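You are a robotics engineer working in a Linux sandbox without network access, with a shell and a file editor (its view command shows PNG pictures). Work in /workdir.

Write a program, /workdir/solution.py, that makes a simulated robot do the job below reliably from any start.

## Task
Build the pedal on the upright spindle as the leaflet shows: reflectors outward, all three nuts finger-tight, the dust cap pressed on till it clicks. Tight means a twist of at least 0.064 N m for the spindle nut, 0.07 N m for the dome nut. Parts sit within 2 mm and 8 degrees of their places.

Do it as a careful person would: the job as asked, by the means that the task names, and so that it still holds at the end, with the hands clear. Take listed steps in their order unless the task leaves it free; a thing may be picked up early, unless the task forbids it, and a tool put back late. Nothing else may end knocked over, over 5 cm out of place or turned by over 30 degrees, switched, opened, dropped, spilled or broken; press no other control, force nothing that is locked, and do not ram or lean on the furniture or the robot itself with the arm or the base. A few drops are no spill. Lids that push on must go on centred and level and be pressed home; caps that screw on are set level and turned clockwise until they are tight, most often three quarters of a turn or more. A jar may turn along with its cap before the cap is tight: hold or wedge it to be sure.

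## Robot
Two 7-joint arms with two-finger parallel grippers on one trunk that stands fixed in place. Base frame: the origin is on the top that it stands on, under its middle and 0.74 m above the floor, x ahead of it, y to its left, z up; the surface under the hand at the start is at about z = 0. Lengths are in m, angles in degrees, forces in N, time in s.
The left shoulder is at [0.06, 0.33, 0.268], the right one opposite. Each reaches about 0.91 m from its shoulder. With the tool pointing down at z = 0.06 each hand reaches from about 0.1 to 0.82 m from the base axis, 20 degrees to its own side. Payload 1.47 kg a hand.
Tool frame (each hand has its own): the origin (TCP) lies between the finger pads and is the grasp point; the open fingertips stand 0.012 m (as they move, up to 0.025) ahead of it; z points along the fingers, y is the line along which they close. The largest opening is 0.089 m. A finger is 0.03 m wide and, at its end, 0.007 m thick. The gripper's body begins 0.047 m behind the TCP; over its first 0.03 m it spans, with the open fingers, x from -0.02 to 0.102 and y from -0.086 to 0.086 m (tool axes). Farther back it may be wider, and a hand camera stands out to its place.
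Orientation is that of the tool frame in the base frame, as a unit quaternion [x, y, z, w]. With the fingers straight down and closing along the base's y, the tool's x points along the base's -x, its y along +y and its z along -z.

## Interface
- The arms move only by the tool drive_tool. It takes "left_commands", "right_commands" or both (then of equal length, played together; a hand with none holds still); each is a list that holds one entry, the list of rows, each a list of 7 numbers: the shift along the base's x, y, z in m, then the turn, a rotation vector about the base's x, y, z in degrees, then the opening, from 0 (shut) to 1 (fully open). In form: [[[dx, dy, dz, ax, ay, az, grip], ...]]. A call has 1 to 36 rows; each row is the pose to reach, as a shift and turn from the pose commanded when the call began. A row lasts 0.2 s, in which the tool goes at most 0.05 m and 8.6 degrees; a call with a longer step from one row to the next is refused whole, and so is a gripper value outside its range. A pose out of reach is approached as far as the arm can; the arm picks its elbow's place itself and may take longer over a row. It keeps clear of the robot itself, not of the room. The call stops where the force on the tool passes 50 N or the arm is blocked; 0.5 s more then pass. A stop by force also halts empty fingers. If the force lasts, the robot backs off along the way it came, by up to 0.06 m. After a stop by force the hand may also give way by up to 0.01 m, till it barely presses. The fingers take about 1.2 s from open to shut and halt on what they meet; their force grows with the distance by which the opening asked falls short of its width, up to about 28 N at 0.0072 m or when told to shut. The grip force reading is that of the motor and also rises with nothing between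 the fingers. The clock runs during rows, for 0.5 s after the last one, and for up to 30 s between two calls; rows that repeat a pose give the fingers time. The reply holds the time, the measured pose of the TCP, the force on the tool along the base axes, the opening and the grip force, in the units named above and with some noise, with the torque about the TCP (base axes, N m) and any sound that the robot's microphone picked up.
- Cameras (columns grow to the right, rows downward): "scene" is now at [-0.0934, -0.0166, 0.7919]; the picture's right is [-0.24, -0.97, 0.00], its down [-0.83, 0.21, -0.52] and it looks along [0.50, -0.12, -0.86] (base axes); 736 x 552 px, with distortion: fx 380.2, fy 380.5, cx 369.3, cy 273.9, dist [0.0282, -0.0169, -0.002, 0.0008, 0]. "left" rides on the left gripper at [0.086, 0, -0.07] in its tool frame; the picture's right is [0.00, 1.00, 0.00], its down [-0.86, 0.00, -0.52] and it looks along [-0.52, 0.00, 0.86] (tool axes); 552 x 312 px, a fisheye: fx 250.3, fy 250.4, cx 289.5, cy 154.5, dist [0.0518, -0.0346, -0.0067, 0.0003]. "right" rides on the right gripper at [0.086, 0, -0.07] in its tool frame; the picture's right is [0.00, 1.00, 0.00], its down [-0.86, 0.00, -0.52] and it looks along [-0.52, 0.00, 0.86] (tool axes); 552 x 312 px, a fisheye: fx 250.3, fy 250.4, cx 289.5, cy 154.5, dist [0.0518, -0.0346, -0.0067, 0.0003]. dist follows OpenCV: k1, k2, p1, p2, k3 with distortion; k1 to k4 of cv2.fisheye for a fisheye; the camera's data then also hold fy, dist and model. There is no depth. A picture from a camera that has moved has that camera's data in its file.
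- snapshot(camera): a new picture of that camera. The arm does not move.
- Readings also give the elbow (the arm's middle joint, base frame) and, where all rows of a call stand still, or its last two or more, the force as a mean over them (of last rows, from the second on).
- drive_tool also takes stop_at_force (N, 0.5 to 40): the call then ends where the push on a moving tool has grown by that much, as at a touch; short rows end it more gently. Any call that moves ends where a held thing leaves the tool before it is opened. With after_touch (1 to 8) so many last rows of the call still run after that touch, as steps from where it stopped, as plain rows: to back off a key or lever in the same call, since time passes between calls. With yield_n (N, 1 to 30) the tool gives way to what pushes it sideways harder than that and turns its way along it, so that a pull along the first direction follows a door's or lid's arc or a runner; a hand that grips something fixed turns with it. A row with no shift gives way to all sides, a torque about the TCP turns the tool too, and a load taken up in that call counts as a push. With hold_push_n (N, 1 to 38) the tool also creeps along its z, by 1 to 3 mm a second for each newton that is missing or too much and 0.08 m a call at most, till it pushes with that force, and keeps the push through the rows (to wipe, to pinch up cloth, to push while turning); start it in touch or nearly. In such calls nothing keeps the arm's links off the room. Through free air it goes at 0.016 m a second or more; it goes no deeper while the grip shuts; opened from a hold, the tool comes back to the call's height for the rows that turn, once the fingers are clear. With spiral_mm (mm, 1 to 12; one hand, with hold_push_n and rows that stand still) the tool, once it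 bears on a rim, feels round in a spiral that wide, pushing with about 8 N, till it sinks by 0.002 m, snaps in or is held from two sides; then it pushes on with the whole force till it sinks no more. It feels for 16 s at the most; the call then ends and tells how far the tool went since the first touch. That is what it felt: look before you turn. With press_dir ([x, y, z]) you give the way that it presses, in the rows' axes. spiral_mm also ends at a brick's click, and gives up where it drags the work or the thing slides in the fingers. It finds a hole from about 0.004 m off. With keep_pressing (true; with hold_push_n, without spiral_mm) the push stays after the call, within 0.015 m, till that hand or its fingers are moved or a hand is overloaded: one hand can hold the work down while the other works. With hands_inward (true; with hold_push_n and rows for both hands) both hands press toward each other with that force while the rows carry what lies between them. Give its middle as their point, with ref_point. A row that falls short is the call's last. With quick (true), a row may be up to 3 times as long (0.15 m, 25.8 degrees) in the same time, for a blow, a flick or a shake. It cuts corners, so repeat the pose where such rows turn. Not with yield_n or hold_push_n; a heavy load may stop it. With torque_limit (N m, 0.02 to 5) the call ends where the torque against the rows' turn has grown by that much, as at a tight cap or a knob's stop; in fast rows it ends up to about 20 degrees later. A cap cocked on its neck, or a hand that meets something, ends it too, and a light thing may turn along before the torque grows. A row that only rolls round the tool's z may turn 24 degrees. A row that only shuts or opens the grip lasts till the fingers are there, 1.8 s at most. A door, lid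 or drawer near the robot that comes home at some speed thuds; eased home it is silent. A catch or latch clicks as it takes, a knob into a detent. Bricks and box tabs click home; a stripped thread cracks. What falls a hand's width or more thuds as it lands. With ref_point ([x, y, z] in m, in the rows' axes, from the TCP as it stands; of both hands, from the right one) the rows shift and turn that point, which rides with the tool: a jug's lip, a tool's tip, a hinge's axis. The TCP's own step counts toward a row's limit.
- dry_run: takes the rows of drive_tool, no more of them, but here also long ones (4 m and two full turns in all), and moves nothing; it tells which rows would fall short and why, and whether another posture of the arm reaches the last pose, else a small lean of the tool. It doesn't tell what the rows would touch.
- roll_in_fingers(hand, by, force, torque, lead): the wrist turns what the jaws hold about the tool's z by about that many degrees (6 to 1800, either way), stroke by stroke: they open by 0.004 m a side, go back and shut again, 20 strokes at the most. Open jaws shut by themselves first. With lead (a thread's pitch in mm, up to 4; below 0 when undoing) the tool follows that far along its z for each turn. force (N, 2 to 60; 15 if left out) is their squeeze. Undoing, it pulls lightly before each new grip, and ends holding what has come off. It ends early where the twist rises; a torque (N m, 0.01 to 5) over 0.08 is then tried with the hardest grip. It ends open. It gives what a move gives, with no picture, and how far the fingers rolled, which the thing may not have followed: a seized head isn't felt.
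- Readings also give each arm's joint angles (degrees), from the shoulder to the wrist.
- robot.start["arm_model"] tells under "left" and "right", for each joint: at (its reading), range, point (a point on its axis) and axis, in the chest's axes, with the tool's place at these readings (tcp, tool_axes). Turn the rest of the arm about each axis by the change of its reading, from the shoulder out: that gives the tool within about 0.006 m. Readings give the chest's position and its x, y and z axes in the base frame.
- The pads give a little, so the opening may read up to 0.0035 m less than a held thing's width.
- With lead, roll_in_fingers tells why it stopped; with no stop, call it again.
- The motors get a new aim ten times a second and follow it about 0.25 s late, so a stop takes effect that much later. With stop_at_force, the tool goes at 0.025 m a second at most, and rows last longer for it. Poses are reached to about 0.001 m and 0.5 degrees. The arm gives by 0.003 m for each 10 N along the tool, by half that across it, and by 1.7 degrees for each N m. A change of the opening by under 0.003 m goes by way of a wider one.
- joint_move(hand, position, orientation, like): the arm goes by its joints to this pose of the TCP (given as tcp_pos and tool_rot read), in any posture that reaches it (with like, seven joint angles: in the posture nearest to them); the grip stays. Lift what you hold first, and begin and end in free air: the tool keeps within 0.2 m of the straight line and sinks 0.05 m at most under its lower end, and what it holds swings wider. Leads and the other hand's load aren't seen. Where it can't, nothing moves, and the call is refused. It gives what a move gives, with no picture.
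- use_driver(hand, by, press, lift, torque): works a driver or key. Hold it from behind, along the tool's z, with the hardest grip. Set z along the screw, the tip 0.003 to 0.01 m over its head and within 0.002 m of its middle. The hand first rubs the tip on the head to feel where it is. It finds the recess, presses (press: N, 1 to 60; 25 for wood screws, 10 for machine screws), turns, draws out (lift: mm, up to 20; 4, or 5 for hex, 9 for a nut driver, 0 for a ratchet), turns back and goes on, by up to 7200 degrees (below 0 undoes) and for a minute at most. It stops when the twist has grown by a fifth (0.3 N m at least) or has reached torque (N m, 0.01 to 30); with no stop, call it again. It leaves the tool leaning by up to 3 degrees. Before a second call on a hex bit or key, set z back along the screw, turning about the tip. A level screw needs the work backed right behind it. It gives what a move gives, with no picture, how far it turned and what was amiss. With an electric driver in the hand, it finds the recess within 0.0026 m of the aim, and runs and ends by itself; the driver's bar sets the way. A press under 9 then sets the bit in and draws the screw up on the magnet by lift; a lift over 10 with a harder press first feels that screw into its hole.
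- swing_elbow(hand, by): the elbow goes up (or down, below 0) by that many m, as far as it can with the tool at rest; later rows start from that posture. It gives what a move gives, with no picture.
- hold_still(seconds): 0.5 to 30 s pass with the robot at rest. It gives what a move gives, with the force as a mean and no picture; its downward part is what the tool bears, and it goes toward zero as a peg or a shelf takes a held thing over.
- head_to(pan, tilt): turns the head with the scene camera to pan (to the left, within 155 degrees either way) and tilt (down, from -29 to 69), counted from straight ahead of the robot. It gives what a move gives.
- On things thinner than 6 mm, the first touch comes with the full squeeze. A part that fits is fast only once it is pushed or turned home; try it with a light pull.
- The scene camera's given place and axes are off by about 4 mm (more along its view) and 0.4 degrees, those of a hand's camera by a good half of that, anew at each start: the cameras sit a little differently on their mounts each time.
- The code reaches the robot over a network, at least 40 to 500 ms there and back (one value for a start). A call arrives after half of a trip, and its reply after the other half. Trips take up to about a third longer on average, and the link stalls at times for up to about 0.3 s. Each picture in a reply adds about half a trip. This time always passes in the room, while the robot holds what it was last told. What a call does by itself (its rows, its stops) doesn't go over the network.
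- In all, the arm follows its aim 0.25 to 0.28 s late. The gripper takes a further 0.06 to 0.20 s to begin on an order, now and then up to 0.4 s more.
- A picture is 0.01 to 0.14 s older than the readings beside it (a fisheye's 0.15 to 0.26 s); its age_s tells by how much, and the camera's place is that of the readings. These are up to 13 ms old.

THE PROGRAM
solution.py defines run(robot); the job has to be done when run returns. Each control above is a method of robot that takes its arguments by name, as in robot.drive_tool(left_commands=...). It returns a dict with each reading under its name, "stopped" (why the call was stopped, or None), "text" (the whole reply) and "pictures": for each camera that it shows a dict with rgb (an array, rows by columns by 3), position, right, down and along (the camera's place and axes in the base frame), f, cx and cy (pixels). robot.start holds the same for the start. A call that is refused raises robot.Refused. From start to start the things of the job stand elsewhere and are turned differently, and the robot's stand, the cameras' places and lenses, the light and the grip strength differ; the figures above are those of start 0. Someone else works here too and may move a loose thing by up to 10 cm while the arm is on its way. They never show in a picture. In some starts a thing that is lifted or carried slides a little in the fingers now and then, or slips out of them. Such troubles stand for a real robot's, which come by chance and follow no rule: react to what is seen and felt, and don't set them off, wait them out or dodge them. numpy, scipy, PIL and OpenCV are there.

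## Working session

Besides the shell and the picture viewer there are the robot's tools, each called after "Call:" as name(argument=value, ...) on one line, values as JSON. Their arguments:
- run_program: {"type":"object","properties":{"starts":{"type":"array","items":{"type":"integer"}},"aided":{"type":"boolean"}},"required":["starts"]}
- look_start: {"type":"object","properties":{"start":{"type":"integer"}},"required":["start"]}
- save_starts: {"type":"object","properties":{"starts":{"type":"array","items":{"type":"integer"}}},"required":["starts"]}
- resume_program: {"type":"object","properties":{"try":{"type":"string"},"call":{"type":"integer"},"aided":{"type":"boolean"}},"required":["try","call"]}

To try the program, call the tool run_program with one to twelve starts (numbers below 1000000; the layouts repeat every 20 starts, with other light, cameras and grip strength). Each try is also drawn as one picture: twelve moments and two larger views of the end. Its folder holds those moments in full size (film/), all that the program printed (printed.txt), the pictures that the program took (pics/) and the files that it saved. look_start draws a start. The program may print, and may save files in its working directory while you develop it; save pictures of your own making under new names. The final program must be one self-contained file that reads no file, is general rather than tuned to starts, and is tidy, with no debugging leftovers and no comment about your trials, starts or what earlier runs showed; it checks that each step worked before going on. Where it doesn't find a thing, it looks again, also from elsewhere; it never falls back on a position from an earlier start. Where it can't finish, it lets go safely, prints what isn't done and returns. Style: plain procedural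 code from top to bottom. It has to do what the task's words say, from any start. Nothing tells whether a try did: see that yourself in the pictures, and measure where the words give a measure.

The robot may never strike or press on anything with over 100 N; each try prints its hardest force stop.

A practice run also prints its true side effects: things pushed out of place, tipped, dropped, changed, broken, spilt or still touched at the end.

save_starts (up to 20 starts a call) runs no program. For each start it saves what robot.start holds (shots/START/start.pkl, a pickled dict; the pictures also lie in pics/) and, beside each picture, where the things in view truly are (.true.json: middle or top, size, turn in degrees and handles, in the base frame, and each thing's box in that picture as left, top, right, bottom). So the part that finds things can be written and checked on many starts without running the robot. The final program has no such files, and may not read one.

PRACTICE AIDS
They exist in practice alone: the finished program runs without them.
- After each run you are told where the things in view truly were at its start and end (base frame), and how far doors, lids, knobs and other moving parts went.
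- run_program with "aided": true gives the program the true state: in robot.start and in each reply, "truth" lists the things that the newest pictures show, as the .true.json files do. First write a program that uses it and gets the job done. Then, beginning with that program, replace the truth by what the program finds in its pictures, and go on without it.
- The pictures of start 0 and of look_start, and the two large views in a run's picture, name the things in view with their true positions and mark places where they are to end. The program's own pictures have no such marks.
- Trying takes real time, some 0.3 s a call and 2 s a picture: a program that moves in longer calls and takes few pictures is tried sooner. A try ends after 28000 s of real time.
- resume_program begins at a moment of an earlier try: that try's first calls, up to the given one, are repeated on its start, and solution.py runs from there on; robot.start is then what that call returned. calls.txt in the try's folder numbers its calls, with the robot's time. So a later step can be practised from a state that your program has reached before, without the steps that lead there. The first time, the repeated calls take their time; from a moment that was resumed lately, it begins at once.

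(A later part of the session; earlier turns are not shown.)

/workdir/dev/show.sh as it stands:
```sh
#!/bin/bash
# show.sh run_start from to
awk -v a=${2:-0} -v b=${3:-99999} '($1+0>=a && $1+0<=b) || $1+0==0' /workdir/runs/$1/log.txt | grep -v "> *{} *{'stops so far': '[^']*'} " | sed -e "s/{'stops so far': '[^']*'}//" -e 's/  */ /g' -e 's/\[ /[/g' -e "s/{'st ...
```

Call:
run_program(starts=[0,2,6,12,4,8,11,9,14,7], aided=true)

```text
start 0: the program ran to its end; ended at 2541 s after 2235 calls; force stops 0; side effects: pedal reflector is still touched; picture: runs/040_start0/film.png
truly, at the start (base frame, m): large bearing middle [0.286, 0.059, 0.025], turned -90.0 degrees; pedal barrel middle [0.42, 0.025, 0.052], turned -90.0 degrees; small bearing middle [0.286, -0.009, 0.025], turned -90.0 degrees; brass washer middle [0.346, 0.059, 0.023], turned -90.0 degrees; pedal end plate middle [0.295, -0.258, 0.019], turned -87.0 degrees; rubber tread middle [0.486, -0.225, 0.031], turned -55.0 degrees; amber reflector middle [0.35, -0.287, 0.041], turned 3.0 degrees; rubber tread middle [0.453, -0.128, 0.031], turned 159.0 degrees; amber reflector middle [0.347, -0.223, 0.041], turned 3.0 degrees; spindle nut middle [0.346, -0.009, 0.025], turned -90.0 degrees; dust cap middle [0.24, -0.089, 0.01], turned 60.0 degrees; dome nut middle [0.362, -0.359, 0.007], turned 98.0 degrees; dome nut middle [0.501, -0.139, 0.007], turned -40.0 degrees; spoke guard middle [0.451, 0.16, 0.077], turned -90.0 degrees; shiny twenty-eight-tooth sprocket middle [0.403, 0.16, 0.065], turned -90.0 degrees; shiny sixteen-tooth sprocket middle [0.354, 0.16, 0.041], turned -90.0 degrees
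truly, at the end (base frame, m): large bearing middle [0.348, -0.13, 0.039], turned -101.0 degrees; pedal barrel middle [0.348, -0.131, 0.078], turned -90.0 degrees; small bearing middle [0.348, -0.13, 0.118], turned -101.0 degrees; brass washer middle [0.346, 0.057, 0.023], turned -91.0 degrees; pedal end plate middle [0.293, -0.256, 0.019], turned -89.0 degrees; rubber tread middle [0.348, -0.16, 0.077], turned -91.0 degrees; amber reflector middle [0.347, -0.287, 0.041], turned 1.0 degrees; rubber tread middle [0.348, -0.102, 0.077], turned 92.0 degrees; amber reflector middle [0.348, -0.222, 0.053], turned 127.0 degrees; spindle nut middle [0.344, -0.011, 0.025], turned -91.0 degrees; dust cap middle [0.24, -0.089, 0.01], turned 60.0 degrees; dome nut middle [0.362, -0.359, 0.007], turned 98.0 degrees; dome nut middle [0.501, -0.139, 0.007], turned -40.0 degrees; peg board middle [0.325, -0.255, 0.012], turned -89.0 degrees; peg board middle [0.357, 0.022, 0.019], turned -91.0 degrees; leaflet middle [0.63, -0.139, 0.133], turned -92.0 degrees
510 Trying again: dropped reflector.
1274 Trying again: the reflector finds no way on.
1722 Trying again: the reflector could not be picked up.
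2135 Trying again: the reflector could not be picked up.
2541 ER_ROOM, 2)
             ~~~~~~^^^^^^^^^^^^^^^^^^^^^^^^^^^^^^^^^^^^^^^^^^^^^^^^^^^^^^^^^^^^^^^^^^^^^^^^^^^^^^^^^^^^^^^^^^^^
  File "solution.py", line 1504, in safest
    beyond = next((pose for pose in poses if not proven_route(everything, pose)), None)
  File "solution.py", line 1504, in <genexpr>
    beyond = next((pose for pose in poses if not proven_route(everything, pose)), None)
                                                 ~~~~~~~~~~~~^^^^^^^^^^^^^^^^^^
  File "solution.py", line 1288, in proven_route
    reply = ask("dry_run", right_commands=[rows_for(arm.aim, some, [arm.opening] * len(some))])
  File "solution.py", line 106, in ask
    reply = getattr(arm.robot, control)(**arguments)
  File "solution.py", line 2389, in f
    if time.time()-D.t0>D.cap: raise SystemError('dev time cap')
                               ^^^^^^^^^^^^^^^^^^^^^^^^^^^^^^^^^
SystemError: dev time cap

2541 END real 1500 cpu 91

start 2: the program ran to its end; ended at 2534 s after 2410 calls; force stops 0; side effects: none; picture: runs/040_start2/film.png
truly, at the start (base frame, m): large bearing middle [0.233, -0.06, 0.025], turned -84.0 degrees; pedal barrel middle [0.427, -0.255, 0.042], turned 81.0 degrees; small bearing middle [0.24, -0.128, 0.025], turned -84.0 degrees; brass washer middle [0.293, -0.054, 0.023], turned -84.0 degrees; pedal end plate middle [0.274, -0.386, 0.019], turned -90.0 degrees; rubber tread middle [0.128, -0.441, 0.031], turned 73.0 degrees; amber reflector middle [0.328, -0.418, 0.041], turned 0.0 degrees; rubber tread middle [0.365, -0.266, 0.031], turned -23.0 degrees; amber reflector middle [0.328, -0.354, 0.041], turned 0.0 degrees; spindle nut middle [0.3, -0.122, 0.025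], turned -84.0 degrees; dust cap middle [0.125, -0.077, 0.01], turned -81.0 degrees; dome nut middle [0.19, -0.275, 0.007], turned -63.0 degrees; dome nut middle [0.304, -0.263, 0.013], turned 100.0 degrees; spoke guard middle [0.401, 0.06, 0.077], turned -90.0 degrees; shiny twenty-eight-tooth sprocket middle [0.353, 0.06, 0.065], turned -90.0 degrees; peg board middle [0.306, -0.386, 0.012], turned -90.0 degrees
truly, at the end (base frame, m): large bearing middle [0.298, -0.23, 0.039], turned -124.0 degrees; pedal barrel middle [0.298, -0.231, 0.078], turned 90.0 degrees; small bearing middle [0.298, -0.23, 0.118], turned -101.0 degrees; brass washer middle [0.293, -0.054, 0.023], turned -84.0 degrees; pedal end plate middle [0.275, -0.387, 0.019], turned -90.0 degrees; rubber tread middle [0.298, -0.26, 0.077], turned -89.0 degrees; amber reflector middle [0.329, -0.419, 0.041], turned 0.0 degrees; rubber tread middle [0.298, -0.202, 0.077], turned 89.0 degrees; amber reflector middle [0.33, -0.355, 0.026], turned 16.0 degrees; spindle nut middle [0.3, -0.122, 0.025], turned -84.0 degrees; dust cap middle [0.125, -0.077, 0.01], turned -81.0 degrees; dome nut middle [0.19, -0.275, 0.007], turned -63.0 degrees; dome nut middle [0.478, -0.439, 0.007], turned 45.0 degrees; peg board middle [0.307, -0.387, 0.012], turned -90.0 degrees; peg board middle [0.308, -0.087, 0.019], turned -84.0 degrees; leaflet middle [0.568, -0.15, 0.133], turned -92.0 degrees
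436 Trying again: the tread slipped out of the fingers.
865 Trying again: dropped reflector.
1357 Trying again: the reflector could not be picked up.
1733 Trying again: the reflector could not be picked up.
2119 Trying again: the reflector could not be picked up.
2499 Trying again: the reflector could not be picked up.
2534 06, in travel
    stop = follow(doubtful and proven_route(maps, goal) or route(maps, goal))
  File "solution.py", line 1300, in follow
    return stop or drive(poses[sinks:])
                   ~~~~~^^^^^^^^^^^^^^^
  File "solution.py", line 2453, in drive
    r=_drive2(poses,openings,**k)
  File "solution.py", line 2431, in drive
    was=arm.opening; r=_drive(poses,openings,**k)
                       ~~~~~~^^^^^^^^^^^^^^^^^^^^
  File "solution.py", line 180, in drive
    arm.reading = ask("drive_tool", right_commands=[rows], **options)
                  ~~~^^^^^^^^^^^^^^^^^^^^^^^^^^^^^^^^^^^^^^^^^^^^^^^^
  File "solution.py", line 106, in ask
    reply = getattr(arm.robot, control)(**arguments)
  File "solution.py", line 2389, in f
    if time.time()-D.t0>D.cap: raise SystemError('dev time cap')
                               ^^^^^^^^^^^^^^^^^^^^^^^^^^^^^^^^^
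SystemError: dev time cap

2534 END real 1501 cpu 105

start 6: the program ran to its end; ended at 1334 s after 1104 calls; force stops 0; side effects: none; picture: runs/040_start6/film.png
truly, at the start (base frame, m): large bearing middle [0.232, 0.041, 0.025], turned -90.0 degrees; pedal barrel middle [0.111, -0.152, 0.042], turned 142.0 degrees; small bearing middle [0.232, -0.027, 0.025], turned -90.0 degrees; brass washer middle [0.292, 0.041, 0.023], turned -90.0 degrees; pedal end plate middle [0.292, -0.27, 0.019], turned -92.0 degrees; rubber tread middle [0.224, -0.315, 0.041], turned -1.0 degrees; amber reflector middle [0.345, -0.304, 0.041], turned -2.0 degrees; rubber tread middle [0.217, -0.072, 0.012], turned 74.0 degrees; amber reflector middle [0.348, -0.24, 0.041], turned -2.0 degrees; spindle nut middle [0.292, -0.027, 0.025], turned -90.0 degrees; dust cap middle [0.389, -0.127, 0.01], turned 59.0 degrees; dome nut middle [0.195, -0.19, 0.007], turned -66.0 degrees; dome nut middle [0.193, -0.242, 0.007], turned -45.0 degrees; spoke guard middle [0.401, 0.16, 0.077], turned -90.0 degrees; shiny twenty-eight-tooth sprocket middle [0.353, 0.16, 0.065], turned -90.0 degrees; shiny twenty-tooth sprocket middle [0.256, 0.16, 0.049], turned -90.0 degrees
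truly, at the end (base frame, m): large bearing middle [0.298, -0.13, 0.039], turned -100.0 degrees; pedal barrel middle [0.298, -0.129, 0.078], turned 91.0 degrees; small bearing middle [0.298, -0.129, 0.118], turned -101.0 degrees; brass washer middle [0.292, 0.041, 0.023], turned -90.0 degrees; pedal end plate middle [0.292, -0.269, 0.019], turned -93.0 degrees; rubber tread middle [0.299, -0.157, 0.077], turned -91.0 degrees; amber reflector middle [0.299, -0.166, 0.076], turned 89.0 degrees; rubber tread middle [0.298, -0.1, 0.077], turned 90.0 degrees; amber reflector middle [0.298, -0.091, 0.076], turned 91.0 degrees; spindle nut middle [0.292, -0.027, 0.025], turned -90.0 degrees; dust cap middle [0.389, -0.127, 0.01], turned 59.0 degrees; dome nut middle [0.195, -0.19, 0.007], turned -66.0 degrees; dome nut middle [0.193, -0.242, 0.007], turned -45.0 degrees; peg board middle [0.324, -0.271, 0.012], turned -92.0 degrees; leaflet middle [0.552, -0.183, 0.133], turned -87.0 degrees; peg board middle [0.304, 0.006, 0.019], turned -90.0 degrees
622 Trying again: dropped reflector.
903 Trying again: dropped reflector.
1329 The pedal is built.
1334 END real 851 cpu 65

start 12: the program ran to its end; ended at 1823 s after 1550 calls; force stops 0; side effects: none; picture: runs/040_start12/film.png
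truly, at the start (base frame, m): large bearing middle [0.286, 0.009, 0.025], turned -90.0 degrees; pedal barrel middle [0.158, -0.063, 0.042], turned 132.0 degrees; small bearing middle [0.286, -0.059, 0.025], turned -90.0 degrees; brass washer middle [0.346, 0.009, 0.023], turned -90.0 degrees; pedal end plate middle [0.342, -0.34, 0.019], turned -90.0 degrees; rubber tread middle [0.177, -0.261, 0.031], turned 90.0 degrees; amber reflector middle [0.396, -0.372, 0.041], turned 0.0 degrees; rubber tread middle [0.287, -0.448, 0.031], turned -154.0 degrees; amber reflector middle [0.396, -0.308, 0.041], turned 0.0 degrees; spindle nut middle [0.346, -0.059, 0.025], turned -90.0 degrees; dust cap middle [0.195, -0.14, 0.01], turned 86.0 degrees; dome nut middle [0.194, -0.207, 0.007], turned 44.0 degrees; dome nut middle [0.25, -0.19, 0.007], turned -24.0 degrees; spoke guard middle [0.451, 0.11, 0.077], turned -90.0 degrees; shiny twenty-eight-tooth sprocket middle [0.403, 0.11, 0.065], turned -90.0 degrees; leaflet middle [0.447, -0.71, 0.133], turned -90.0 degrees
truly, at the end (base frame, m): large bearing middle [0.348, -0.179, 0.039], turned -123.0 degrees; pedal barrel middle [0.348, -0.179, 0.078], turned 91.0 degrees; small bearing middle [0.348, -0.179, 0.118], turned -124.0 degrees; brass washer middle [0.346, 0.009, 0.023], turned -90.0 degrees; pedal end plate middle [0.342, -0.338, 0.019], turned -90.0 degrees; rubber tread middle [0.349, -0.207, 0.077], turned -89.0 degrees; amber reflector middle [0.348, -0.142, 0.076], turned -89.0 degrees; rubber tread middle [0.348, -0.15, 0.077], turned 91.0 degrees; amber reflector middle [0.349, -0.216, 0.076], turned 93.0 degrees; spindle nut middle [0.346, -0.059, 0.025], turned -90.0 degrees; dust cap middle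 [0.195, -0.14, 0.01], turned 86.0 degrees; dome nut middle [0.194, -0.207, 0.007], turned 44.0 degrees; dome nut middle [0.25, -0.19, 0.007], turned -24.0 degrees; leaflet middle [0.59, -0.215, 0.133], turned -89.0 degrees; peg board middle [0.374, -0.337, 0.012], turned -90.0 degrees; lockring middle [0.253, 0.4, 0.007], turned -90.0 degrees
578 Trying again: dropped reflector.
846 Trying again: dropped reflector.
1078 Trying again: a finger met something beside the reflector.
1142 Trying again: the hand can't get at the reflector.
1324 Trying again: a finger met something beside the reflector.
1346 Trying again: a finger met something beside the reflector.
1530 Trying again: the reflector could not be picked up.
1818 The pedal is built.
1823 END real 1163 cpu 104

start 4: the program ran to its end; ended at 1020 s after 707 calls; force stops 0; side effects: none; picture: runs/040_start4/film.png
truly, at the start (base frame, m): large bearing middle [0.286, 0.009, 0.025], turned -90.0 degrees; pedal barrel middle [0.421, -0.196, 0.042], turned -92.0 degrees; small bearing middle [0.286, -0.059, 0.025], turned -90.0 degrees; brass washer middle [0.346, 0.009, 0.023], turned -90.0 degrees; pedal end plate middle [0.228, -0.341, 0.019], turned -86.0 degrees; rubber tread middle [0.471, -0.416, 0.031], turned 33.0 degrees; amber reflector middle [0.284, -0.369, 0.041], turned 4.0 degrees; rubber tread middle [0.252, -0.18, 0.031], turned -49.0 degrees; amber reflector middle [0.28, -0.305, 0.041], turned 4.0 degrees; spindle nut middle [0.346, -0.059, 0.025], turned -90.0 degrees; dust cap middle [0.173, -0.103, 0.01], turned 151.0 degrees; dome nut middle [0.319, -0.123, 0.007], turned 27.0 degrees; dome nut middle [0.185, -0.175, 0.007], turned 55.0 degrees; peg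 board middle [0.26, -0.339, 0.012], turned -86.0 degrees; shiny twenty-eight-tooth sprocket middle [0.403, 0.11, 0.065], turned -90.0 degrees; spoke guard middle [0.451, 0.11, 0.077], turned -90.0 degrees
truly, at the end (base frame, m): large bearing middle [0.286, 0.01, 0.025], turned -90.0 degrees; pedal barrel middle [0.256, -0.153, 0.021], turned -57.0 degrees; small bearing middle [0.251, -0.11, 0.004], turned 120.0 degrees; pedal end plate middle [0.228, -0.341, 0.019], turned -86.0 degrees; rubber tread middle [0.471, -0.416, 0.031], turned 33.0 degrees; amber reflector middle [0.284, -0.369, 0.041], turned 4.0 degrees; rubber tread middle [0.218, -0.208, 0.012], turned -51.0 degrees; amber reflector middle [0.28, -0.305, 0.041], turned 4.0 degrees; dust cap middle [0.173, -0.103, 0.01], turned 151.0 degrees; dome nut middle [0.318, -0.122, 0.007], turned 27.0 degrees; dome nut middle [0.185, -0.175, 0.007], turned 55.0 degrees; leaflet middle [0.447, -0.71, 0.133], turned -90.0 degrees; lockring middle [0.253, 0.4, 0.007], turned -90.0 degrees; peg board middle [0.353, 0.488, 0.015], turned -90.0 degrees; axle end cap middle [0.253, 0.32, 0.01], turned -90.0 degrees; leaflet middle [0.596, -0.171, 0.133], turned -92.0 degrees
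156 READY foot [ 421.8 -197.9   50.1] true-bel [ 0.3 -0.1  0.2] yaw -92.0 tilt 0
158 T: dropped barrel
436 READY foot [170.   -2.5  21.2] true-bel [-0.1 -0.4  0. ] yaw -150.0 tilt 0
439 T: dropped barrel
711 READY foot [169.6  -2.2  20.9] true-bel [0.2 0.  0.3] yaw 30.0 tilt 0
715 T: dropped barrel
986 T: no barrel was found
1018 The pedal is built.
1020 END real 1024 cpu 326

start 8: the program ran to its end; ended at 2135 s after 1491 calls; force stops 0; side effects: none; picture: runs/040_start8/film.png
truly, at the start (base frame, m): large bearing middle [0.312, 0.047, 0.025], turned -91.0 degrees; pedal barrel middle [0.473, -0.026, 0.052], turned 59.0 degrees; small bearing middle [0.311, -0.021, 0.025], turned -91.0 degrees; brass washer middle [0.372, 0.045, 0.023], turned -91.0 degrees; pedal end plate middle [0.317, -0.257, 0.019], turned -108.0 degrees; rubber tread middle [0.426, -0.136, 0.031], turned 162.0 degrees; amber reflector middle [0.359, -0.304, 0.041], turned -18.0 degrees; rubber tread middle [0.488, -0.291, 0.012], turned -8.0 degrees; amber reflector middle [0.379, -0.243, 0.041], turned -18.0 degrees; spindle nut middle [0.371, -0.023, 0.025], turned -91.0 degrees; dust cap middle [0.241, -0.128, 0.01], turned 140.0 degrees; dome nut middle [0.186, -0.092, 0.007], turned 100.0 degrees; dome nut middle [0.487, -0.201, 0.007], turned 167.0 degrees; spoke guard middle [0.451, 0.16, 0.077], turned -90.0 degrees; peg board middle [0.348, -0.267, 0.012], turned -108.0 degrees; shiny twenty-eight-tooth sprocket middle [0.403, 0.16, 0.065], turned -90.0 degrees
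truly, at the end (base frame, m): large bearing middle [0.312, 0.047, 0.025], turned -91.0 degrees; pedal barrel middle [0.263, -0.152, 0.017], turned -114.0 degrees; small bearing middle [0.311, -0.02, 0.025], turned -62.0 degrees; brass washer middle [0.372, 0.046, 0.023], turned -91.0 degrees; pedal end plate middle [0.316, -0.258, 0.019], turned -108.0 degrees; rubber tread middle [0.439, -0.187, 0.012], turned -159.0 degrees; amber reflector middle [0.358, -0.305, 0.041], turned -18.0 degrees; rubber tread middle [0.488, -0.291, 0.012], turned -8.0 degrees; amber reflector middle [0.377, -0.244, 0.041], turned -18.0 degrees; spindle nut middle [0.371, -0.022, 0.025], turned -25.0 degrees; dust cap middle [0.184, 0.002, 0.01], turned 97.0 degrees; dome nut middle [0.186, -0.092, 0.007], turned 100.0 degrees; dome nut middle [0.487, -0.201, 0.007], turned 167.0 degrees; peg board middle [0.346, -0.268, 0.012], turned -108.0 degrees; peg board middle [0.383, 0.012, 0.019], turned -91.0 degrees; shiny twenty-tooth sprocket middle [0.306, 0.16, 0.049], turned -90.0 degrees
160 READY foot [472.3 -25.5  29. ] true-bel [-0.2  0.5  0.2] yaw 59.0 tilt 0
162 T: dropped barrel
285 READY foot [467.8 -27.2  28.7] true-bel [ 0.3  0.3 -0.5] yaw 55.0 tilt 0
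287 T: dropped barrel
407 READY foot [466.6 -28.5  29.5] true-bel [ 0.4  0.5 -0.2] yaw 56.0 tilt 0
409 T: dropped barrel
550 READY foot [465.2 -29.8  31.2] true-bel [-0.3  0.7  0.1] yaw 56.0 tilt 0
552 T: dropped barrel
679 READY foot [453.8 -38.7  30. ] true-bel [0.1 0.6 0.3] yaw 59.0 tilt 0
682 T: dropped barrel
1022 Trying again: a finger met something beside the barrel.
1348 READY foot [ 162.1 -169.6   20.3] true-bel [ 0.1  0.7 -0. ] yaw 0.0 tilt 0
1351 T: dropped barrel
1468 READY foot [ 233.2 -135.3   21.5] true-bel [ 0.6  0.4 -0.2] yaw -29.0 tilt 0
1471 T: dropped barrel
1593 READY foot [ 269.2 -127.    23.1] true-bel [-0.1 -0.   0.2] yaw -48.0 tilt 0
1597 T: dropped barrel
1770 READY foot [132.7  86.4  20.1] true-bel [-0.6  0.7  0.2] yaw -30.0 tilt 0
1775 T: dropped barrel
2011 T: the barrel slipped out of the fingers
2135 lution.py", line 2410, in g
    try: r=f(*a,**k)
           ~^^^^^^^^
  File "solution.py", line 1540, in look_closely
    views += views_of(np.array([*middle[:2], top - 1]), 3, height)
             ~~~~~~~~^^^^^^^^^^^^^^^^^^^^^^^^^^^^^^^^^^^^^^^^^^^^^
  File "solution.py", line 1405, in views_of
    views.append(look())
                 ~~~~^^
  File "solution.py", line 2410, in g
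    try: r=f(*a,**k)
           ~^^^^^^^^
  File "solution.py", line 366, in look
    return make_view(ask("snapshot", camera="right")["pictures"]["right"], measured(), gap())
                     ~~~^^^^^^^^^^^^^^^^^^^^^^^^^^^^
  File "solution.py", line 106, in ask
    reply = getattr(arm.robot, control)(**arguments)
  File "solution.py", line 2389, in f
    if time.time()-D.t0>D.cap: raise SystemError('dev time cap')
                               ^^^^^^^^^^^^^^^^^^^^^^^^^^^^^^^^^
SystemError: dev time cap

2135 END real 1500 cpu 358

start 11: the program ran to its end; ended at 1710 s after 1330 calls; force stops 0; side effects: none; picture: runs/040_start11/film.png
truly, at the start (base frame, m): large bearing middle [0.286, 0.059, 0.025], turned -90.0 degrees; pedal barrel middle [0.439, -0.172, 0.042], turned 54.0 degrees; small bearing middle [0.286, -0.009, 0.025], turned -90.0 degrees; brass washer middle [0.346, 0.059, 0.023], turned -90.0 degrees; pedal end plate middle [0.218, -0.316, 0.019], turned -75.0 degrees; rubber tread middle [0.265, -0.148, 0.012], turned -75.0 degrees; amber reflector middle [0.279, -0.333, 0.041], turned 15.0 degrees; rubber tread middle [0.408, -0.083, 0.031], turned -169.0 degrees; amber reflector middle [0.262, -0.271, 0.041], turned 15.0 degrees; spindle nut middle [0.346, -0.009, 0.025], turned -90.0 degrees; dust cap middle [0.537, 0.106, 0.01], turned -155.0 degrees; dome nut middle [0.475, -0.407, 0.007], turned 61.0 degrees; dome nut middle [0.284, -0.077, 0.007], turned 39.0 degrees; spoke guard middle [0.451, 0.16, 0.077], turned -90.0 degrees; shiny twenty-eight-tooth sprocket middle [0.403, 0.16, 0.065], turned -90.0 degrees; shiny sixteen-tooth sprocket middle [0.354, 0.16, 0.041], turned -90.0 degrees
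truly, at the end (base frame, m): large bearing middle [0.286, 0.06, 0.025], turned -82.0 degrees; pedal barrel middle [0.346, -0.195, 0.013], turned 72.0 degrees; small bearing middle [0.267, -0.01, 0.013], turned -103.0 degrees; brass washer middle [0.346, 0.059, 0.023], turned -90.0 degrees; pedal end plate middle [0.218, -0.316, 0.019], turned -75.0 degrees; rubber tread middle [0.265, -0.148, 0.012], turned -37.0 degrees; amber reflector middle [0.279, -0.333, 0.041], turned 15.0 degrees; rubber tread middle [0.137, 0.096, 0.031], turned -119.0 degrees; amber reflector middle [0.262, -0.271, 0.041], turned 15.0 degrees; spindle nut middle [0.346, -0.009, 0.025], turned -90.0 degrees; dust cap middle [0.537, 0.106, 0.01], turned -155.0 degrees; dome nut middle [0.475, -0.407, 0.007], turned 61.0 degrees; dome nut middle [0.306, -0.089, 0.007], turned -26.0 degrees; peg board middle [0.249, -0.308, 0.012], turned -75.0 degrees; lockring middle [0.253, 0.45, 0.007], turned -90.0 degrees; axle end cap middle [0.253, 0.37, 0.01], turned -90.0 degrees
205 READY foot [ 438.4 -171.6   18.8] true-bel [ 0.5  0.4 -0.6] yaw 54.0 tilt 0
207 T: dropped barrel
660 READY foot [ 440.6 -286.8   20.8] true-bel [ 0.  -0.1 -0.6] yaw 0.0 tilt 0
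662 T: dropped barrel
860 READY foot [ 132.2 -121.8   20.1] true-bel [-0.2 -0.4  0.1] yaw 60.0 tilt 0
864 T: dropped barrel
1209 READY foot [ 431.9 -250.4   18.1] true-bel [-0.3 -0.4  0.1] yaw 150.0 tilt 0
1212 T: dropped barrel
1322 READY foot [ 431.9 -248.5   20.7] true-bel [ 0.1 -0.4 -0.4] yaw 147.0 tilt 0
1325 T: dropped barrel
1576 READY foot [ 441.5 -288.1   20.4] true-bel [-0.4 -0.8 -0.2] yaw 60.0 tilt 0
1579 T: dropped barrel
1700 The pedal is built.
1710 END real 1370 cpu 363

start 9: the program ran to its end; ended at 2832 s after 2101 calls; force stops 0; side effects: pedal cap is still touched; picture: runs/040_start9/film.png
truly, at the start (base frame, m): large bearing middle [0.194, -0.222, 0.025], turned -86.0 degrees; pedal barrel middle [0.147, -0.467, 0.042], turned -56.0 degrees; small bearing middle [0.199, -0.29, 0.025], turned -86.0 degrees; brass washer middle [0.254, -0.218, 0.023], turned -86.0 degrees; pedal end plate middle [0.326, -0.535, 0.019], turned -90.0 degrees; rubber tread middle [0.272, -0.634, 0.031], turned 12.0 degrees; amber reflector middle [0.38, -0.567, 0.041], turned 0.0 degrees; rubber tread middle [0.159, -0.588, 0.031], turned 168.0 degrees; amber reflector middle [0.38, -0.503, 0.041], turned 0.0 degrees; spindle nut middle [0.258, -0.286, 0.025], turned -86.0 degrees; dust cap middle [0.283, -0.375, 0.01], turned -54.0 degrees; dome nut middle [0.428, -0.556, 0.017], turned 59.0 degrees; dome nut middle [0.281, -0.581, 0.017], turned -146.0 degrees; spoke guard middle [0.451, -0.09, 0.077], turned -90.0 degrees; shiny twenty-eight-tooth sprocket middle [0.403, -0.09, 0.065], turned -90.0 degrees; sprocket spacer middle [0.449, 0.032, 0.027], turned -90.0 degrees
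truly, at the end (base frame, m): large bearing middle [0.213, -0.228, 0.025], turned -87.0 degrees; pedal barrel middle [0.147, -0.467, 0.042], turned -56.0 degrees; small bearing middle [0.217, -0.296, 0.025], turned -87.0 degrees; brass washer middle [0.273, -0.224, 0.023], turned -87.0 degrees; pedal end plate middle [0.326, -0.535, 0.019], turned -90.0 degrees; rubber tread middle [0.272, -0.634, 0.031], turned 12.0 degrees; amber reflector middle [0.38, -0.567, 0.041], turned 0.0 degrees; rubber tread middle [0.159, -0.588, 0.031], turned 168.0 degrees; amber reflector middle [0.38, -0.503, 0.041], turned 0.0 degrees; spindle nut middle [0.277, -0.292, 0.025], turned -87.0 degrees; dust cap middle [0.132, 0.088, 0.015], turned 48.0 degrees; dome nut middle [0.428, -0.556, 0.017], turned 59.0 degrees; dome nut middle [0.281, -0.581, 0.017], turned -146.0 degrees; axle end cap middle [0.253, 0.12, 0.01], turned -90.0 degrees; sprocket spacer middle [0.257, 0.038, 0.027], turned -91.0 degrees; lockring middle [0.253, 0.2, 0.007], turned -90.0 degrees
205 READY foot [ 284.1 -375.2   74.8] true-bel [-0.1  0.1  0.4] yaw -54.0 tilt 0
207 T: dropped dust cap
440 READY foot [ 143.9 -105.5   20.4] true-bel [ 0.1 -0.5 -0.2] yaw -27.0 tilt 0
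443 T: dropped dust cap
850 READY foot [131.3  86.9  21.2] true-bel [-0.3 -0.   0. ] yaw -125.0 tilt 0
853 T: dropped dust cap
1017 READY foot [94.6 52.7 99.4] true-bel [ 0.4  0.3 -0.1] yaw 31.0 tilt 180
1020 T: dropped dust cap
1184 READY foot [ 95.1  52.7 101.5] true-bel [ 0.8  0.2 -2.3] yaw 36.0 tilt 180
1187 T: dropped dust cap
1390 READY foot [ 234.9 -399.8   22.2] true-bel [ 0.  -0.2  0.1] yaw -35.0 tilt 0
1394 T: dropped dust cap
1844 READY foot [153.4  50.1  19.4] true-bel [-0.4 -0.1 -0.2] yaw -90.0 tilt 0
1848 T: dropped dust cap
2168 READY foot [150.9  50.4  20. ] true-bel [0.2 0.6 0.3] yaw 79.0 tilt 0
2173 T: dropped dust cap
2314 READY foot [ 368.7 -272.    30. ] true-bel [0.3 0.  0.2] yaw 10.0 tilt 0
2317 T: dropped dust cap
2457 READY foot [ 367.3 -271.9   29.6] true-bel [-0.3 -0.1 -0.3] yaw 11.0 tilt 0
2461 T: dropped dust cap
2591 Trying again: the dust cap is not where it was.
2616 Trying again: a finger met something beside the dust cap.
2656 Trying again: a finger met something beside the dust cap.
2832 , line 229, in feel_down
    return drive(between(arm.aim, shift(z=-depth) @ arm.aim, step), stop_at_force=force) is not None
           ~~~~~^^^^^^^^^^^^^^^^^^^^^^^^^^^^^^^^^^^^^^^^^^^^^^^^^^^^^^^^^^^^^^^^^^^^^^^^
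  File "solution.py", line 2453, in drive
    r=_drive2(poses,openings,**k)
  File "solution.py", line 2431, in drive
    was=arm.opening; r=_drive(poses,openings,**k)
                       ~~~~~~^^^^^^^^^^^^^^^^^^^^
  File "solution.py", line 180, in drive
    arm.reading = ask("drive_tool", right_commands=[rows], **options)
                  ~~~^^^^^^^^^^^^^^^^^^^^^^^^^^^^^^^^^^^^^^^^^^^^^^^^
  File "solution.py", line 106, in ask
    reply = getattr(arm.robot, control)(**arguments)
  File "solution.py", line 2389, in f
    if time.time()-D.t0>D.cap: raise SystemError('dev time cap')
                               ^^^^^^^^^^^^^^^^^^^^^^^^^^^^^^^^^
SystemError: dev time cap

2832 END real 1500 cpu 124

start 14: the program ran to its end; ended at 2343 s after 2211 calls; force stops 0; side effects: none; picture: runs/040_start14/film.png
truly, at the start (base frame, m): large bearing middle [0.281, 0.106, 0.025], turned -95.0 degrees; pedal barrel middle [0.179, -0.145, 0.042], turned 5.0 degrees; small bearing middle [0.275, 0.038, 0.025], turned -95.0 degrees; brass washer middle [0.34, 0.101, 0.023], turned -95.0 degrees; pedal end plate middle [0.338, -0.238, 0.019], turned -92.0 degrees; rubber tread middle [0.234, -0.339, 0.031], turned -68.0 degrees; amber reflector middle [0.391, -0.273, 0.041], turned -2.0 degrees; rubber tread middle [0.158, 0.002, 0.031], turned 55.0 degrees; amber reflector middle [0.394, -0.209, 0.041], turned -2.0 degrees; spindle nut middle [0.335, 0.033, 0.025], turned -95.0 degrees; dust cap middle [0.5, -0.358, 0.01], turned -127.0 degrees; dome nut middle [0.388, -0.241, 0.017], turned 131.0 degrees; dome nut middle [0.194, -0.216, 0.007], turned 74.0 degrees; peg board middle [0.37, -0.24, 0.012], turned -92.0 degrees; spoke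 guard middle [0.451, 0.21, 0.077], turned -90.0 degrees; shiny twenty-eight-tooth sprocket middle [0.403, 0.21, 0.065], turned -90.0 degrees
truly, at the end (base frame, m): large bearing middle [0.281, 0.106, 0.025], turned -95.0 degrees; pedal barrel middle [0.179, -0.145, 0.042], turned 5.0 degrees; small bearing middle [0.275, 0.038, 0.025], turned -95.0 degrees; brass washer middle [0.34, 0.101, 0.023], turned -95.0 degrees; pedal end plate middle [0.338, -0.238, 0.019], turned -92.0 degrees; rubber tread middle [0.232, -0.336, 0.031], turned -61.0 degrees; amber reflector middle [0.391, -0.273, 0.041], turned -2.0 degrees; rubber tread middle [0.158, 0.002, 0.031], turned 55.0 degrees; amber reflector middle [0.394, -0.209, 0.041], turned -2.0 degrees; spindle nut middle [0.335, 0.033, 0.025], turned -95.0 degrees; dust cap middle [0.516, -0.409, 0.013], turned 138.0 degrees; dome nut middle [0.388, -0.241, 0.017], turned 131.0 degrees; dome nut middle [0.194, -0.216, 0.007], turned 74.0 degrees; shiny twenty-eight-tooth sprocket middle [0.403, 0.21, 0.065], turned -90.0 degrees; shiny twenty-tooth sprocket middle [0.306, 0.21, 0.049], turned -90.0 degrees; spoke guard middle [0.451, 0.21, 0.077], turned -90.0 degrees
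153 READY foot [ 498.8 -359.5  162.2] true-bel [0.1 0.5 0. ] yaw -127.0 tilt 0
155 T: dropped dust cap
758 READY foot [ 279.1 -523.5   18.8] true-bel [ 0.8 -0.5 -0.5] yaw 59.0 tilt 0
761 T: dropped dust cap
875 READY foot [ 325.  -489.8   31. ] true-bel [ 0.  -0.2  0.2] yaw 31.0 tilt 0
877 T: dropped dust cap
1042 READY foot [223.1 -51.   20.5] true-bel [ 0.9  0.  -0.2] yaw 67.0 tilt 0
1044 T: dropped dust cap
1155 READY foot [226.6 -51.5  21.3] true-bel [ 0.4  0.5 -1. ] yaw 73.0 tilt 0
1156 T: dropped dust cap
1268 READY foot [228.3 -61.7  19.6] true-bel [-0.3 -0.3 -0.3] yaw 73.0 tilt 0
1270 T: dropped dust cap
1381 READY foot [233.1 -68.8  20.3] true-bel [-0.1 -0.2 -0. ] yaw 69.0 tilt 0
1383 T: dropped dust cap
1622 READY foot [ 271.8 -555.9   18.6] true-bel [ 0.2 -0.1 -0.3] yaw -15.0 tilt 0
1627 T: dropped dust cap
1871 READY foot [ 273.1 -551.6   21. ] true-bel [-0.1 -0.4  0.2] yaw -35.0 tilt 0
1873 T: dropped dust cap
1983 READY foot [ 275.4 -551.4   20.7] true-bel [-0.4  0.4 -0.4] yaw -36.0 tilt 0
1984 T: dropped dust cap
2094 READY foot [ 255.7 -546.7   20.2] true-bel [ 0.3 -0.3  0. ] yaw -39.0 tilt 0
2096 T: dropped dust cap
2205 READY foot [ 327.4 -491.5   34.7] true-bel [-0.4  0.5 -0.5] yaw -32.0 tilt 0
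2209 T: dropped dust cap
2337 The pedal is built.
2343 END real 1379 cpu 145

start 7: the program ran to its end; ended at 1302 s after 1125 calls; force stops 0; side effects: none; picture: runs/040_start7/film.png
truly, at the start (base frame, m): large bearing middle [0.237, 0.024, 0.025], turned -85.0 degrees; pedal barrel middle [0.113, -0.132, 0.042], turned 2.0 degrees; small bearing middle [0.243, -0.044, 0.025], turned -85.0 degrees; brass washer middle [0.297, 0.028, 0.023], turned -85.0 degrees; pedal end plate middle [0.226, -0.303, 0.019], turned -83.0 degrees; rubber tread middle [0.204, -0.421, 0.012], turned -157.0 degrees; amber reflector middle [0.283, -0.329, 0.041], turned 7.0 degrees; rubber tread middle [0.404, -0.28, 0.031], turned -59.0 degrees; amber reflector middle [0.276, -0.265, 0.041], turned 7.0 degrees; spindle nut middle [0.302, -0.039, 0.025], turned -85.0 degrees; dust cap middle [0.403, -0.197, 0.01], turned -25.0 degrees; dome nut middle [0.223, -0.175, 0.007], turned 36.0 degrees; dome nut middle [0.472, -0.385, 0.007], turned 134.0 degrees; leaflet middle [0.568, -0.117, 0.133], turned -93.0 degrees; spoke guard middle [0.401, 0.16, 0.077], turned -90.0 degrees; shiny twenty-eight-tooth sprocket middle [0.353, 0.16, 0.065], turned -90.0 degrees
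truly, at the end (base frame, m): large bearing middle [0.237, 0.024, 0.025], turned -85.0 degrees; pedal barrel middle [0.113, -0.132, 0.042], turned 2.0 degrees; small bearing middle [0.243, -0.044, 0.025], turned -85.0 degrees; brass washer middle [0.297, 0.028, 0.023], turned -85.0 degrees; pedal end plate middle [0.305, -0.284, 0.025], turned 84.0 degrees; rubber tread middle [0.204, -0.421, 0.012], turned -157.0 degrees; amber reflector middle [0.283, -0.329, 0.041], turned 7.0 degrees; rubber tread middle [0.404, -0.28, 0.031], turned -59.0 degrees; amber reflector middle [0.276, -0.265, 0.041], turned 7.0 degrees; spindle nut middle [0.302, -0.039, 0.025], turned -85.0 degrees; dust cap middle [0.403, -0.197, 0.01], turned -25.0 degrees; dome nut middle [0.223, -0.175, 0.007], turned 36.0 degrees; dome nut middle [0.472, -0.385, 0.007], turned 134.0 degrees; leaflet middle [0.397, -0.66, 0.133], turned -90.0 degrees; lockring middle [0.203, 0.45, 0.007], turned -90.0 degrees; axle end cap middle [0.203, 0.37, 0.01], turned -90.0 degrees
201 READY foot [ 413.2 -121.6   20.8] true-bel [-0.2 -0.4 -0. ] yaw -60.0 tilt 0
202 T: dropped end plate
318 READY foot [ 413.  -123.2   20.5] true-bel [-0.   0.2  0.3] yaw -61.0 tilt 0
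320 T: dropped end plate
418 READY foot [ 409.8 -124.9   20. ] true-bel [ 0.2 -0.1  0.7] yaw -56.0 tilt 0
421 T: dropped end plate
589 READY foot [ 242.3 -557.4   21. ] true-bel [-0.3 -0.6 -0.3] yaw -60.0 tilt 180
591 T: dropped end plate
699 READY foot [ 251.4 -554.2   44.1] true-bel [ 0.6 -0.8 -0.4] yaw -75.0 tilt 180
702 T: dropped end plate
902 READY foot [ 412.4 -124.3   54.4] true-bel [-0.4 -0.7  0.3] yaw -180.0 tilt 0
905 T: dropped end plate
1053 READY foot [ 412.3 -121.    28.9] true-bel [-0.3 -0.  -0.2] yaw 120.0 tilt 0
1058 T: dropped end plate
1290 T: no end plate was found
1300 The pedal is built.
1302 END real 912 cpu 134
```

```bash
cd /workdir; dev/show.sh 040_start2 940 1130 170 | cut -c1-170 | awk '/dry:/{n++; if(n>3) next} !/dry:/{n=0} {print}' | head -40; python3 dev/sum.py 040_start0 040_start6 040_start12 | grep -v "bearing:\|barrel:\|tread:" | cut -c1-420
```

```text
 946.7 > swing_elbow {'by': 0.3} z 301.9 side [0.3 -1. ] F [0.3, 0.4, 0.1] T [0.04, -0.02, -0.01] gap 88.8 
 956.6 seat view 139 tread THERE pedal 89.6 [0. -0.9] match 0.89 tone 2.31 raised -0.4 turned -0.4 off [0.1 -0. ] tb [-0.4 0.2 -0.1] yaw 89.0 tilt 180
 971.5 > swing_elbow {'by': 0.3} z 135.8 side [0.1 0. ] F [0.1, -0.4, 0.4] T [0.0, 0.04, -0.01] gap 88.8 
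 973.4 close reflector views 142 n 3 [343.4 -313.8 8.8] yaw -91 L tilt 15 match 1.46 tb [0.6 0.8 0.2] yaw 90.0 tilt 79
 973.4 grip None
 973.4 grip yaw -51 lean 34 point [-14. 0. 22.] roll -148 clear [2, 5]
 994.9 held view 146 0.64 d [0.1 -0. 0.1] rot [-0. 0. 0.1] foot [362.4 -335.4 56.1] tb [-0.8 0.8 -0.2] yaw 91.0 tilt 79
 994.9 picked gap 15.7 lean [10.5 11.1] foot [362.4 -335.4 56.1] tb [-0.8 0.8 -0.2] yaw 91.0 tilt 79
 994.9 put_down 0.0
 994.9 dry: row 15, 16, 17 (row 15: joint 4 at its end (1 is at the shoulder); short by 0.005 m and 8.0 degrees; another posture of the arm re
 994.9 dry: row 23, 24, 25, 26 (row 23: the arm would meet the robot's body; short by 0.0 m and 7.0 degrees; another posture of the arm reache
 994.9 dry: row 8, 9, 10, 11, 12, 13, 14, 15, 16, 17, 18, 19 (row 8: the arm would meet the robot's body; short by 0.019 m and 7.0 degrees; an
1017.0 held view 147 0.65 d [0.1 0. 0.1] rot [0. 0. -0.1] foot [355.4 -369.4 65.3] tb [-0.1 0.1 0.6] yaw -112.0 tilt 90
1028.9 > swing_elbow {'by': 0.3} z 89.3 side [-0.2 0.5] F [-0.9, 0.1, 0.4] T [0.0, 0.0, -0.02] gap 24.8 
1038.2 close reflector views 148 n 3 [327.9 -354.3 25.5] yaw -7 L tilt 0 match 1.85 tb [0.1 0.3 0.5] yaw -173.0 tilt 90
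1038.2 grip None
1038.2 grip yaw -210 lean 10 point [-14. 0. 22.] roll 18 clear [5, 6]
1050.2 > f2 row 10 z 48.0 side [0.7 -0.1] F [-0.2, 0.1, 1.3] T [0.02, -0.06, -0.03] gap 24.8 
1055.0 held view 152 0.65 d [-0. 0.8 0.1] rot [-0. -0.1 0.8] foot [353.9 -370.5 48. ] tb [0.2 -0.4 0. ] yaw -92.0 tilt 90
1055.0 picked gap 15.8 lean [-0.5 0.2] foot [353.9 -370.5 48. ] tb [0.2 -0.4 0. ] yaw -92.0 tilt 90
1055.0 put_down 0.0
1059.2 held view 153 0.66 d [0.1 -0.6 0.2] rot [0. -0.1 -0.6] foot [328.7 -385.9 47.5] tb [0.6 -0.6 0.5] yaw 2.0 tilt 90
1075.8 close reflector views 154 n 3 [328.7 -355.9 25.5] yaw 38 L tilt 0 match 1.81 tb [0.3 0.9 0.5] yaw 15.0 tilt 90
1075.8 grip None
1075.8 grip yaw -269 lean -0 point [0. 0. 17.] roll 85 clear [3, 6]
1088.0 shut gap 16.0 z 43.3 21.1
1090.9 held view 158 0.53 d [0. 0.2 0.1] rot [-0. -0.3 0.4] foot [329.2 -385.3 50.8] tb [0.1 0.8 0.9] yaw -140.0 tilt 90
1090.9 picked gap 16.0 lean [-1.8 -0.2] foot [329.2 -385.3 50.8] tb [0.1 0.8 0.9] yaw -140.0 tilt 90
1090.9 put_down 0.0
1093.7 held view 159 0.54 d [0. -0.1 0.1] rot [-0. -0.2 -0. ] foot [328.6 -385.5 50.6] tb [0.3 0. 0.2] yaw 7.0 tilt 90
1110.8 close reflector views 160 n 3 [330. -355.9 25.5] yaw -26 L tilt 0 match 1.84 tb [-0. 0.9 0.5] yaw 25.0 tilt 90
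1110.8 grip None
1110.8 grip yaw -270 lean 0 point [0. 0. 17.] roll 87 clear [2, 6]
1125.2 shut gap 16.1 z 42.1 21.0
1128.2 held view 164 0.53 d [-0.1 0. -0. ] rot [-0. -0.1 0.2] foot [330.8 -386.6 52.6] tb [0.2 0.1 0.4] yaw 154.0 tilt 90
1128.2 picked gap 16.1 lean [-2. 0.1] foot [330.8 -386.6 52.6] tb [0.2 0.1 0.4] yaw 154.0 tilt 90
1128.2 put_down 0.0
 stop = follow(doubtful and proven_route(maps, goal) or route(maps, goal))
 File "solution.py", line 1300, in follow
 return stop or drive(poses[sinks:])
== 040_start0
468 reflector: [tre p88 m0.88 t2.3 r-0.0 y1.5] INJECT !dropped reflector@510 take_stock
575 reflector: [tre p89 m0.85 t2.5 r-0.4 y0.2] close:L put_down close:L !the reflector finds no way on@807 [tre p89 m0.65 t2.4 r0.2 y89.1] !the reflector finds no way on@963 [tre ABSENT p89 m0.42 t2.4 r0.4 y-88.3] !the reflector finds no way on@1112 [tre p89 m0.50 t2.6 r-0.1 y91.7] !the reflector finds no way on@1260 [tre ABSENT p89 m0.27 t2.6 r-1.3 y92.5] !the reflector finds no way on@1274 put_down
1290 reflector: [tre p89 m0.93 t2.4 r-0.3 y2.0] close:L put_down close:L put_down close:L put_down close:L put_down close:L put_down close:L put_down close:L put_down close:L SLIDE[-0.0, -0.1, -0.1][-0.0, 2.4, 0.1] put_down close:L put_down close:L put_down !the reflector could not be picked up@1721
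1723 reflector: [tre p89 m0.97 t2.2 r-0.3 y2.2] close:L put_down close:L put_down close:L put_down close:L put_down close:L put_down close:L put_down close:L put_down close:L put_down close:L put_down close:L put_down !the reflector could not be picked up@2134
2136 reflector: [tre p90 m0.87 t2.5 r-0.3 y2.4] close:L put_down close:L put_down close:L put_down close:L put_down close:L put_down close:L put_down close:L put_down close:L put_down close:L put_down close:L put_down
== 040_start6
579 reflector: [tre p90 m0.81 t2.3 r-0.2 y0.7] INJECT !dropped reflector@621 take_stock close:L
723 reflector: [tre p90 m0.92 t2.4 r-0.3 y0.2] close:L put_down close:L in1 sl0 [ref p89 m1.20 t2.3 r-0.6]
856 reflector: [tre p90 m0.99 t2.2 r-0.2 y-0.1] INJECT !dropped reflector@903 take_stock
974 reflector: [tre p90 m0.97 t2.4 r-0.4 y-0.3] close:L put_down close:L !the reflector finds no way on@1220 [tre p89 m0.67 t2.3 r-0.0 y-1.4] SLIDE[1.5, 0.1, 1.6][-0.0, -0.8, 0.1] in54 sl0 [ref p90 m0.98 t2.2 r0.9]
== 040_start12
533 reflector: [tre p89 m0.86 t2.4 r-0.6 y0.4] thud INJECT !dropped reflector@578 take_stock
653 reflector: [tre p89 m0.91 t2.3 r-0.4 y0.6] close:L put_down close:L in4 sl0 [ref p89 m1.17 t2.3 r-0.7]
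805 reflector: [tre p89 m1.00 t2.3 r-0.5 y-0.2] INJECT !dropped reflector@846 take_stock
914 reflector: [tre p89 m0.88 t2.5 r-0.5 y0.2] close:L drag close:L drag close:L !a finger met something beside the reflector@1077 close:L drag close:L drag !the hand can't get at the reflector@1142
1146 reflector: [tre p89 m0.89 t2.4 r-0.4 y-0.0] close:L put_down close:L drag close:L put_down close:L !a finger met something beside the reflector@1324 close:L !a finger met something beside the reflector@1345 close:L put_down close:L put_down close:L put_down close:L put_down close:L put_down !the reflector could not be picked up@1530
1532 reflector: [tre p90 m0.84 t2.4 r-0.7 y0.0] close:L !the reflector finds no way on@1705 [tre p91 m0.58 t2.4 r0.3 y-1.7] in54 sl0 [ref p90 m1.64 t2.1 r-0.2]
```

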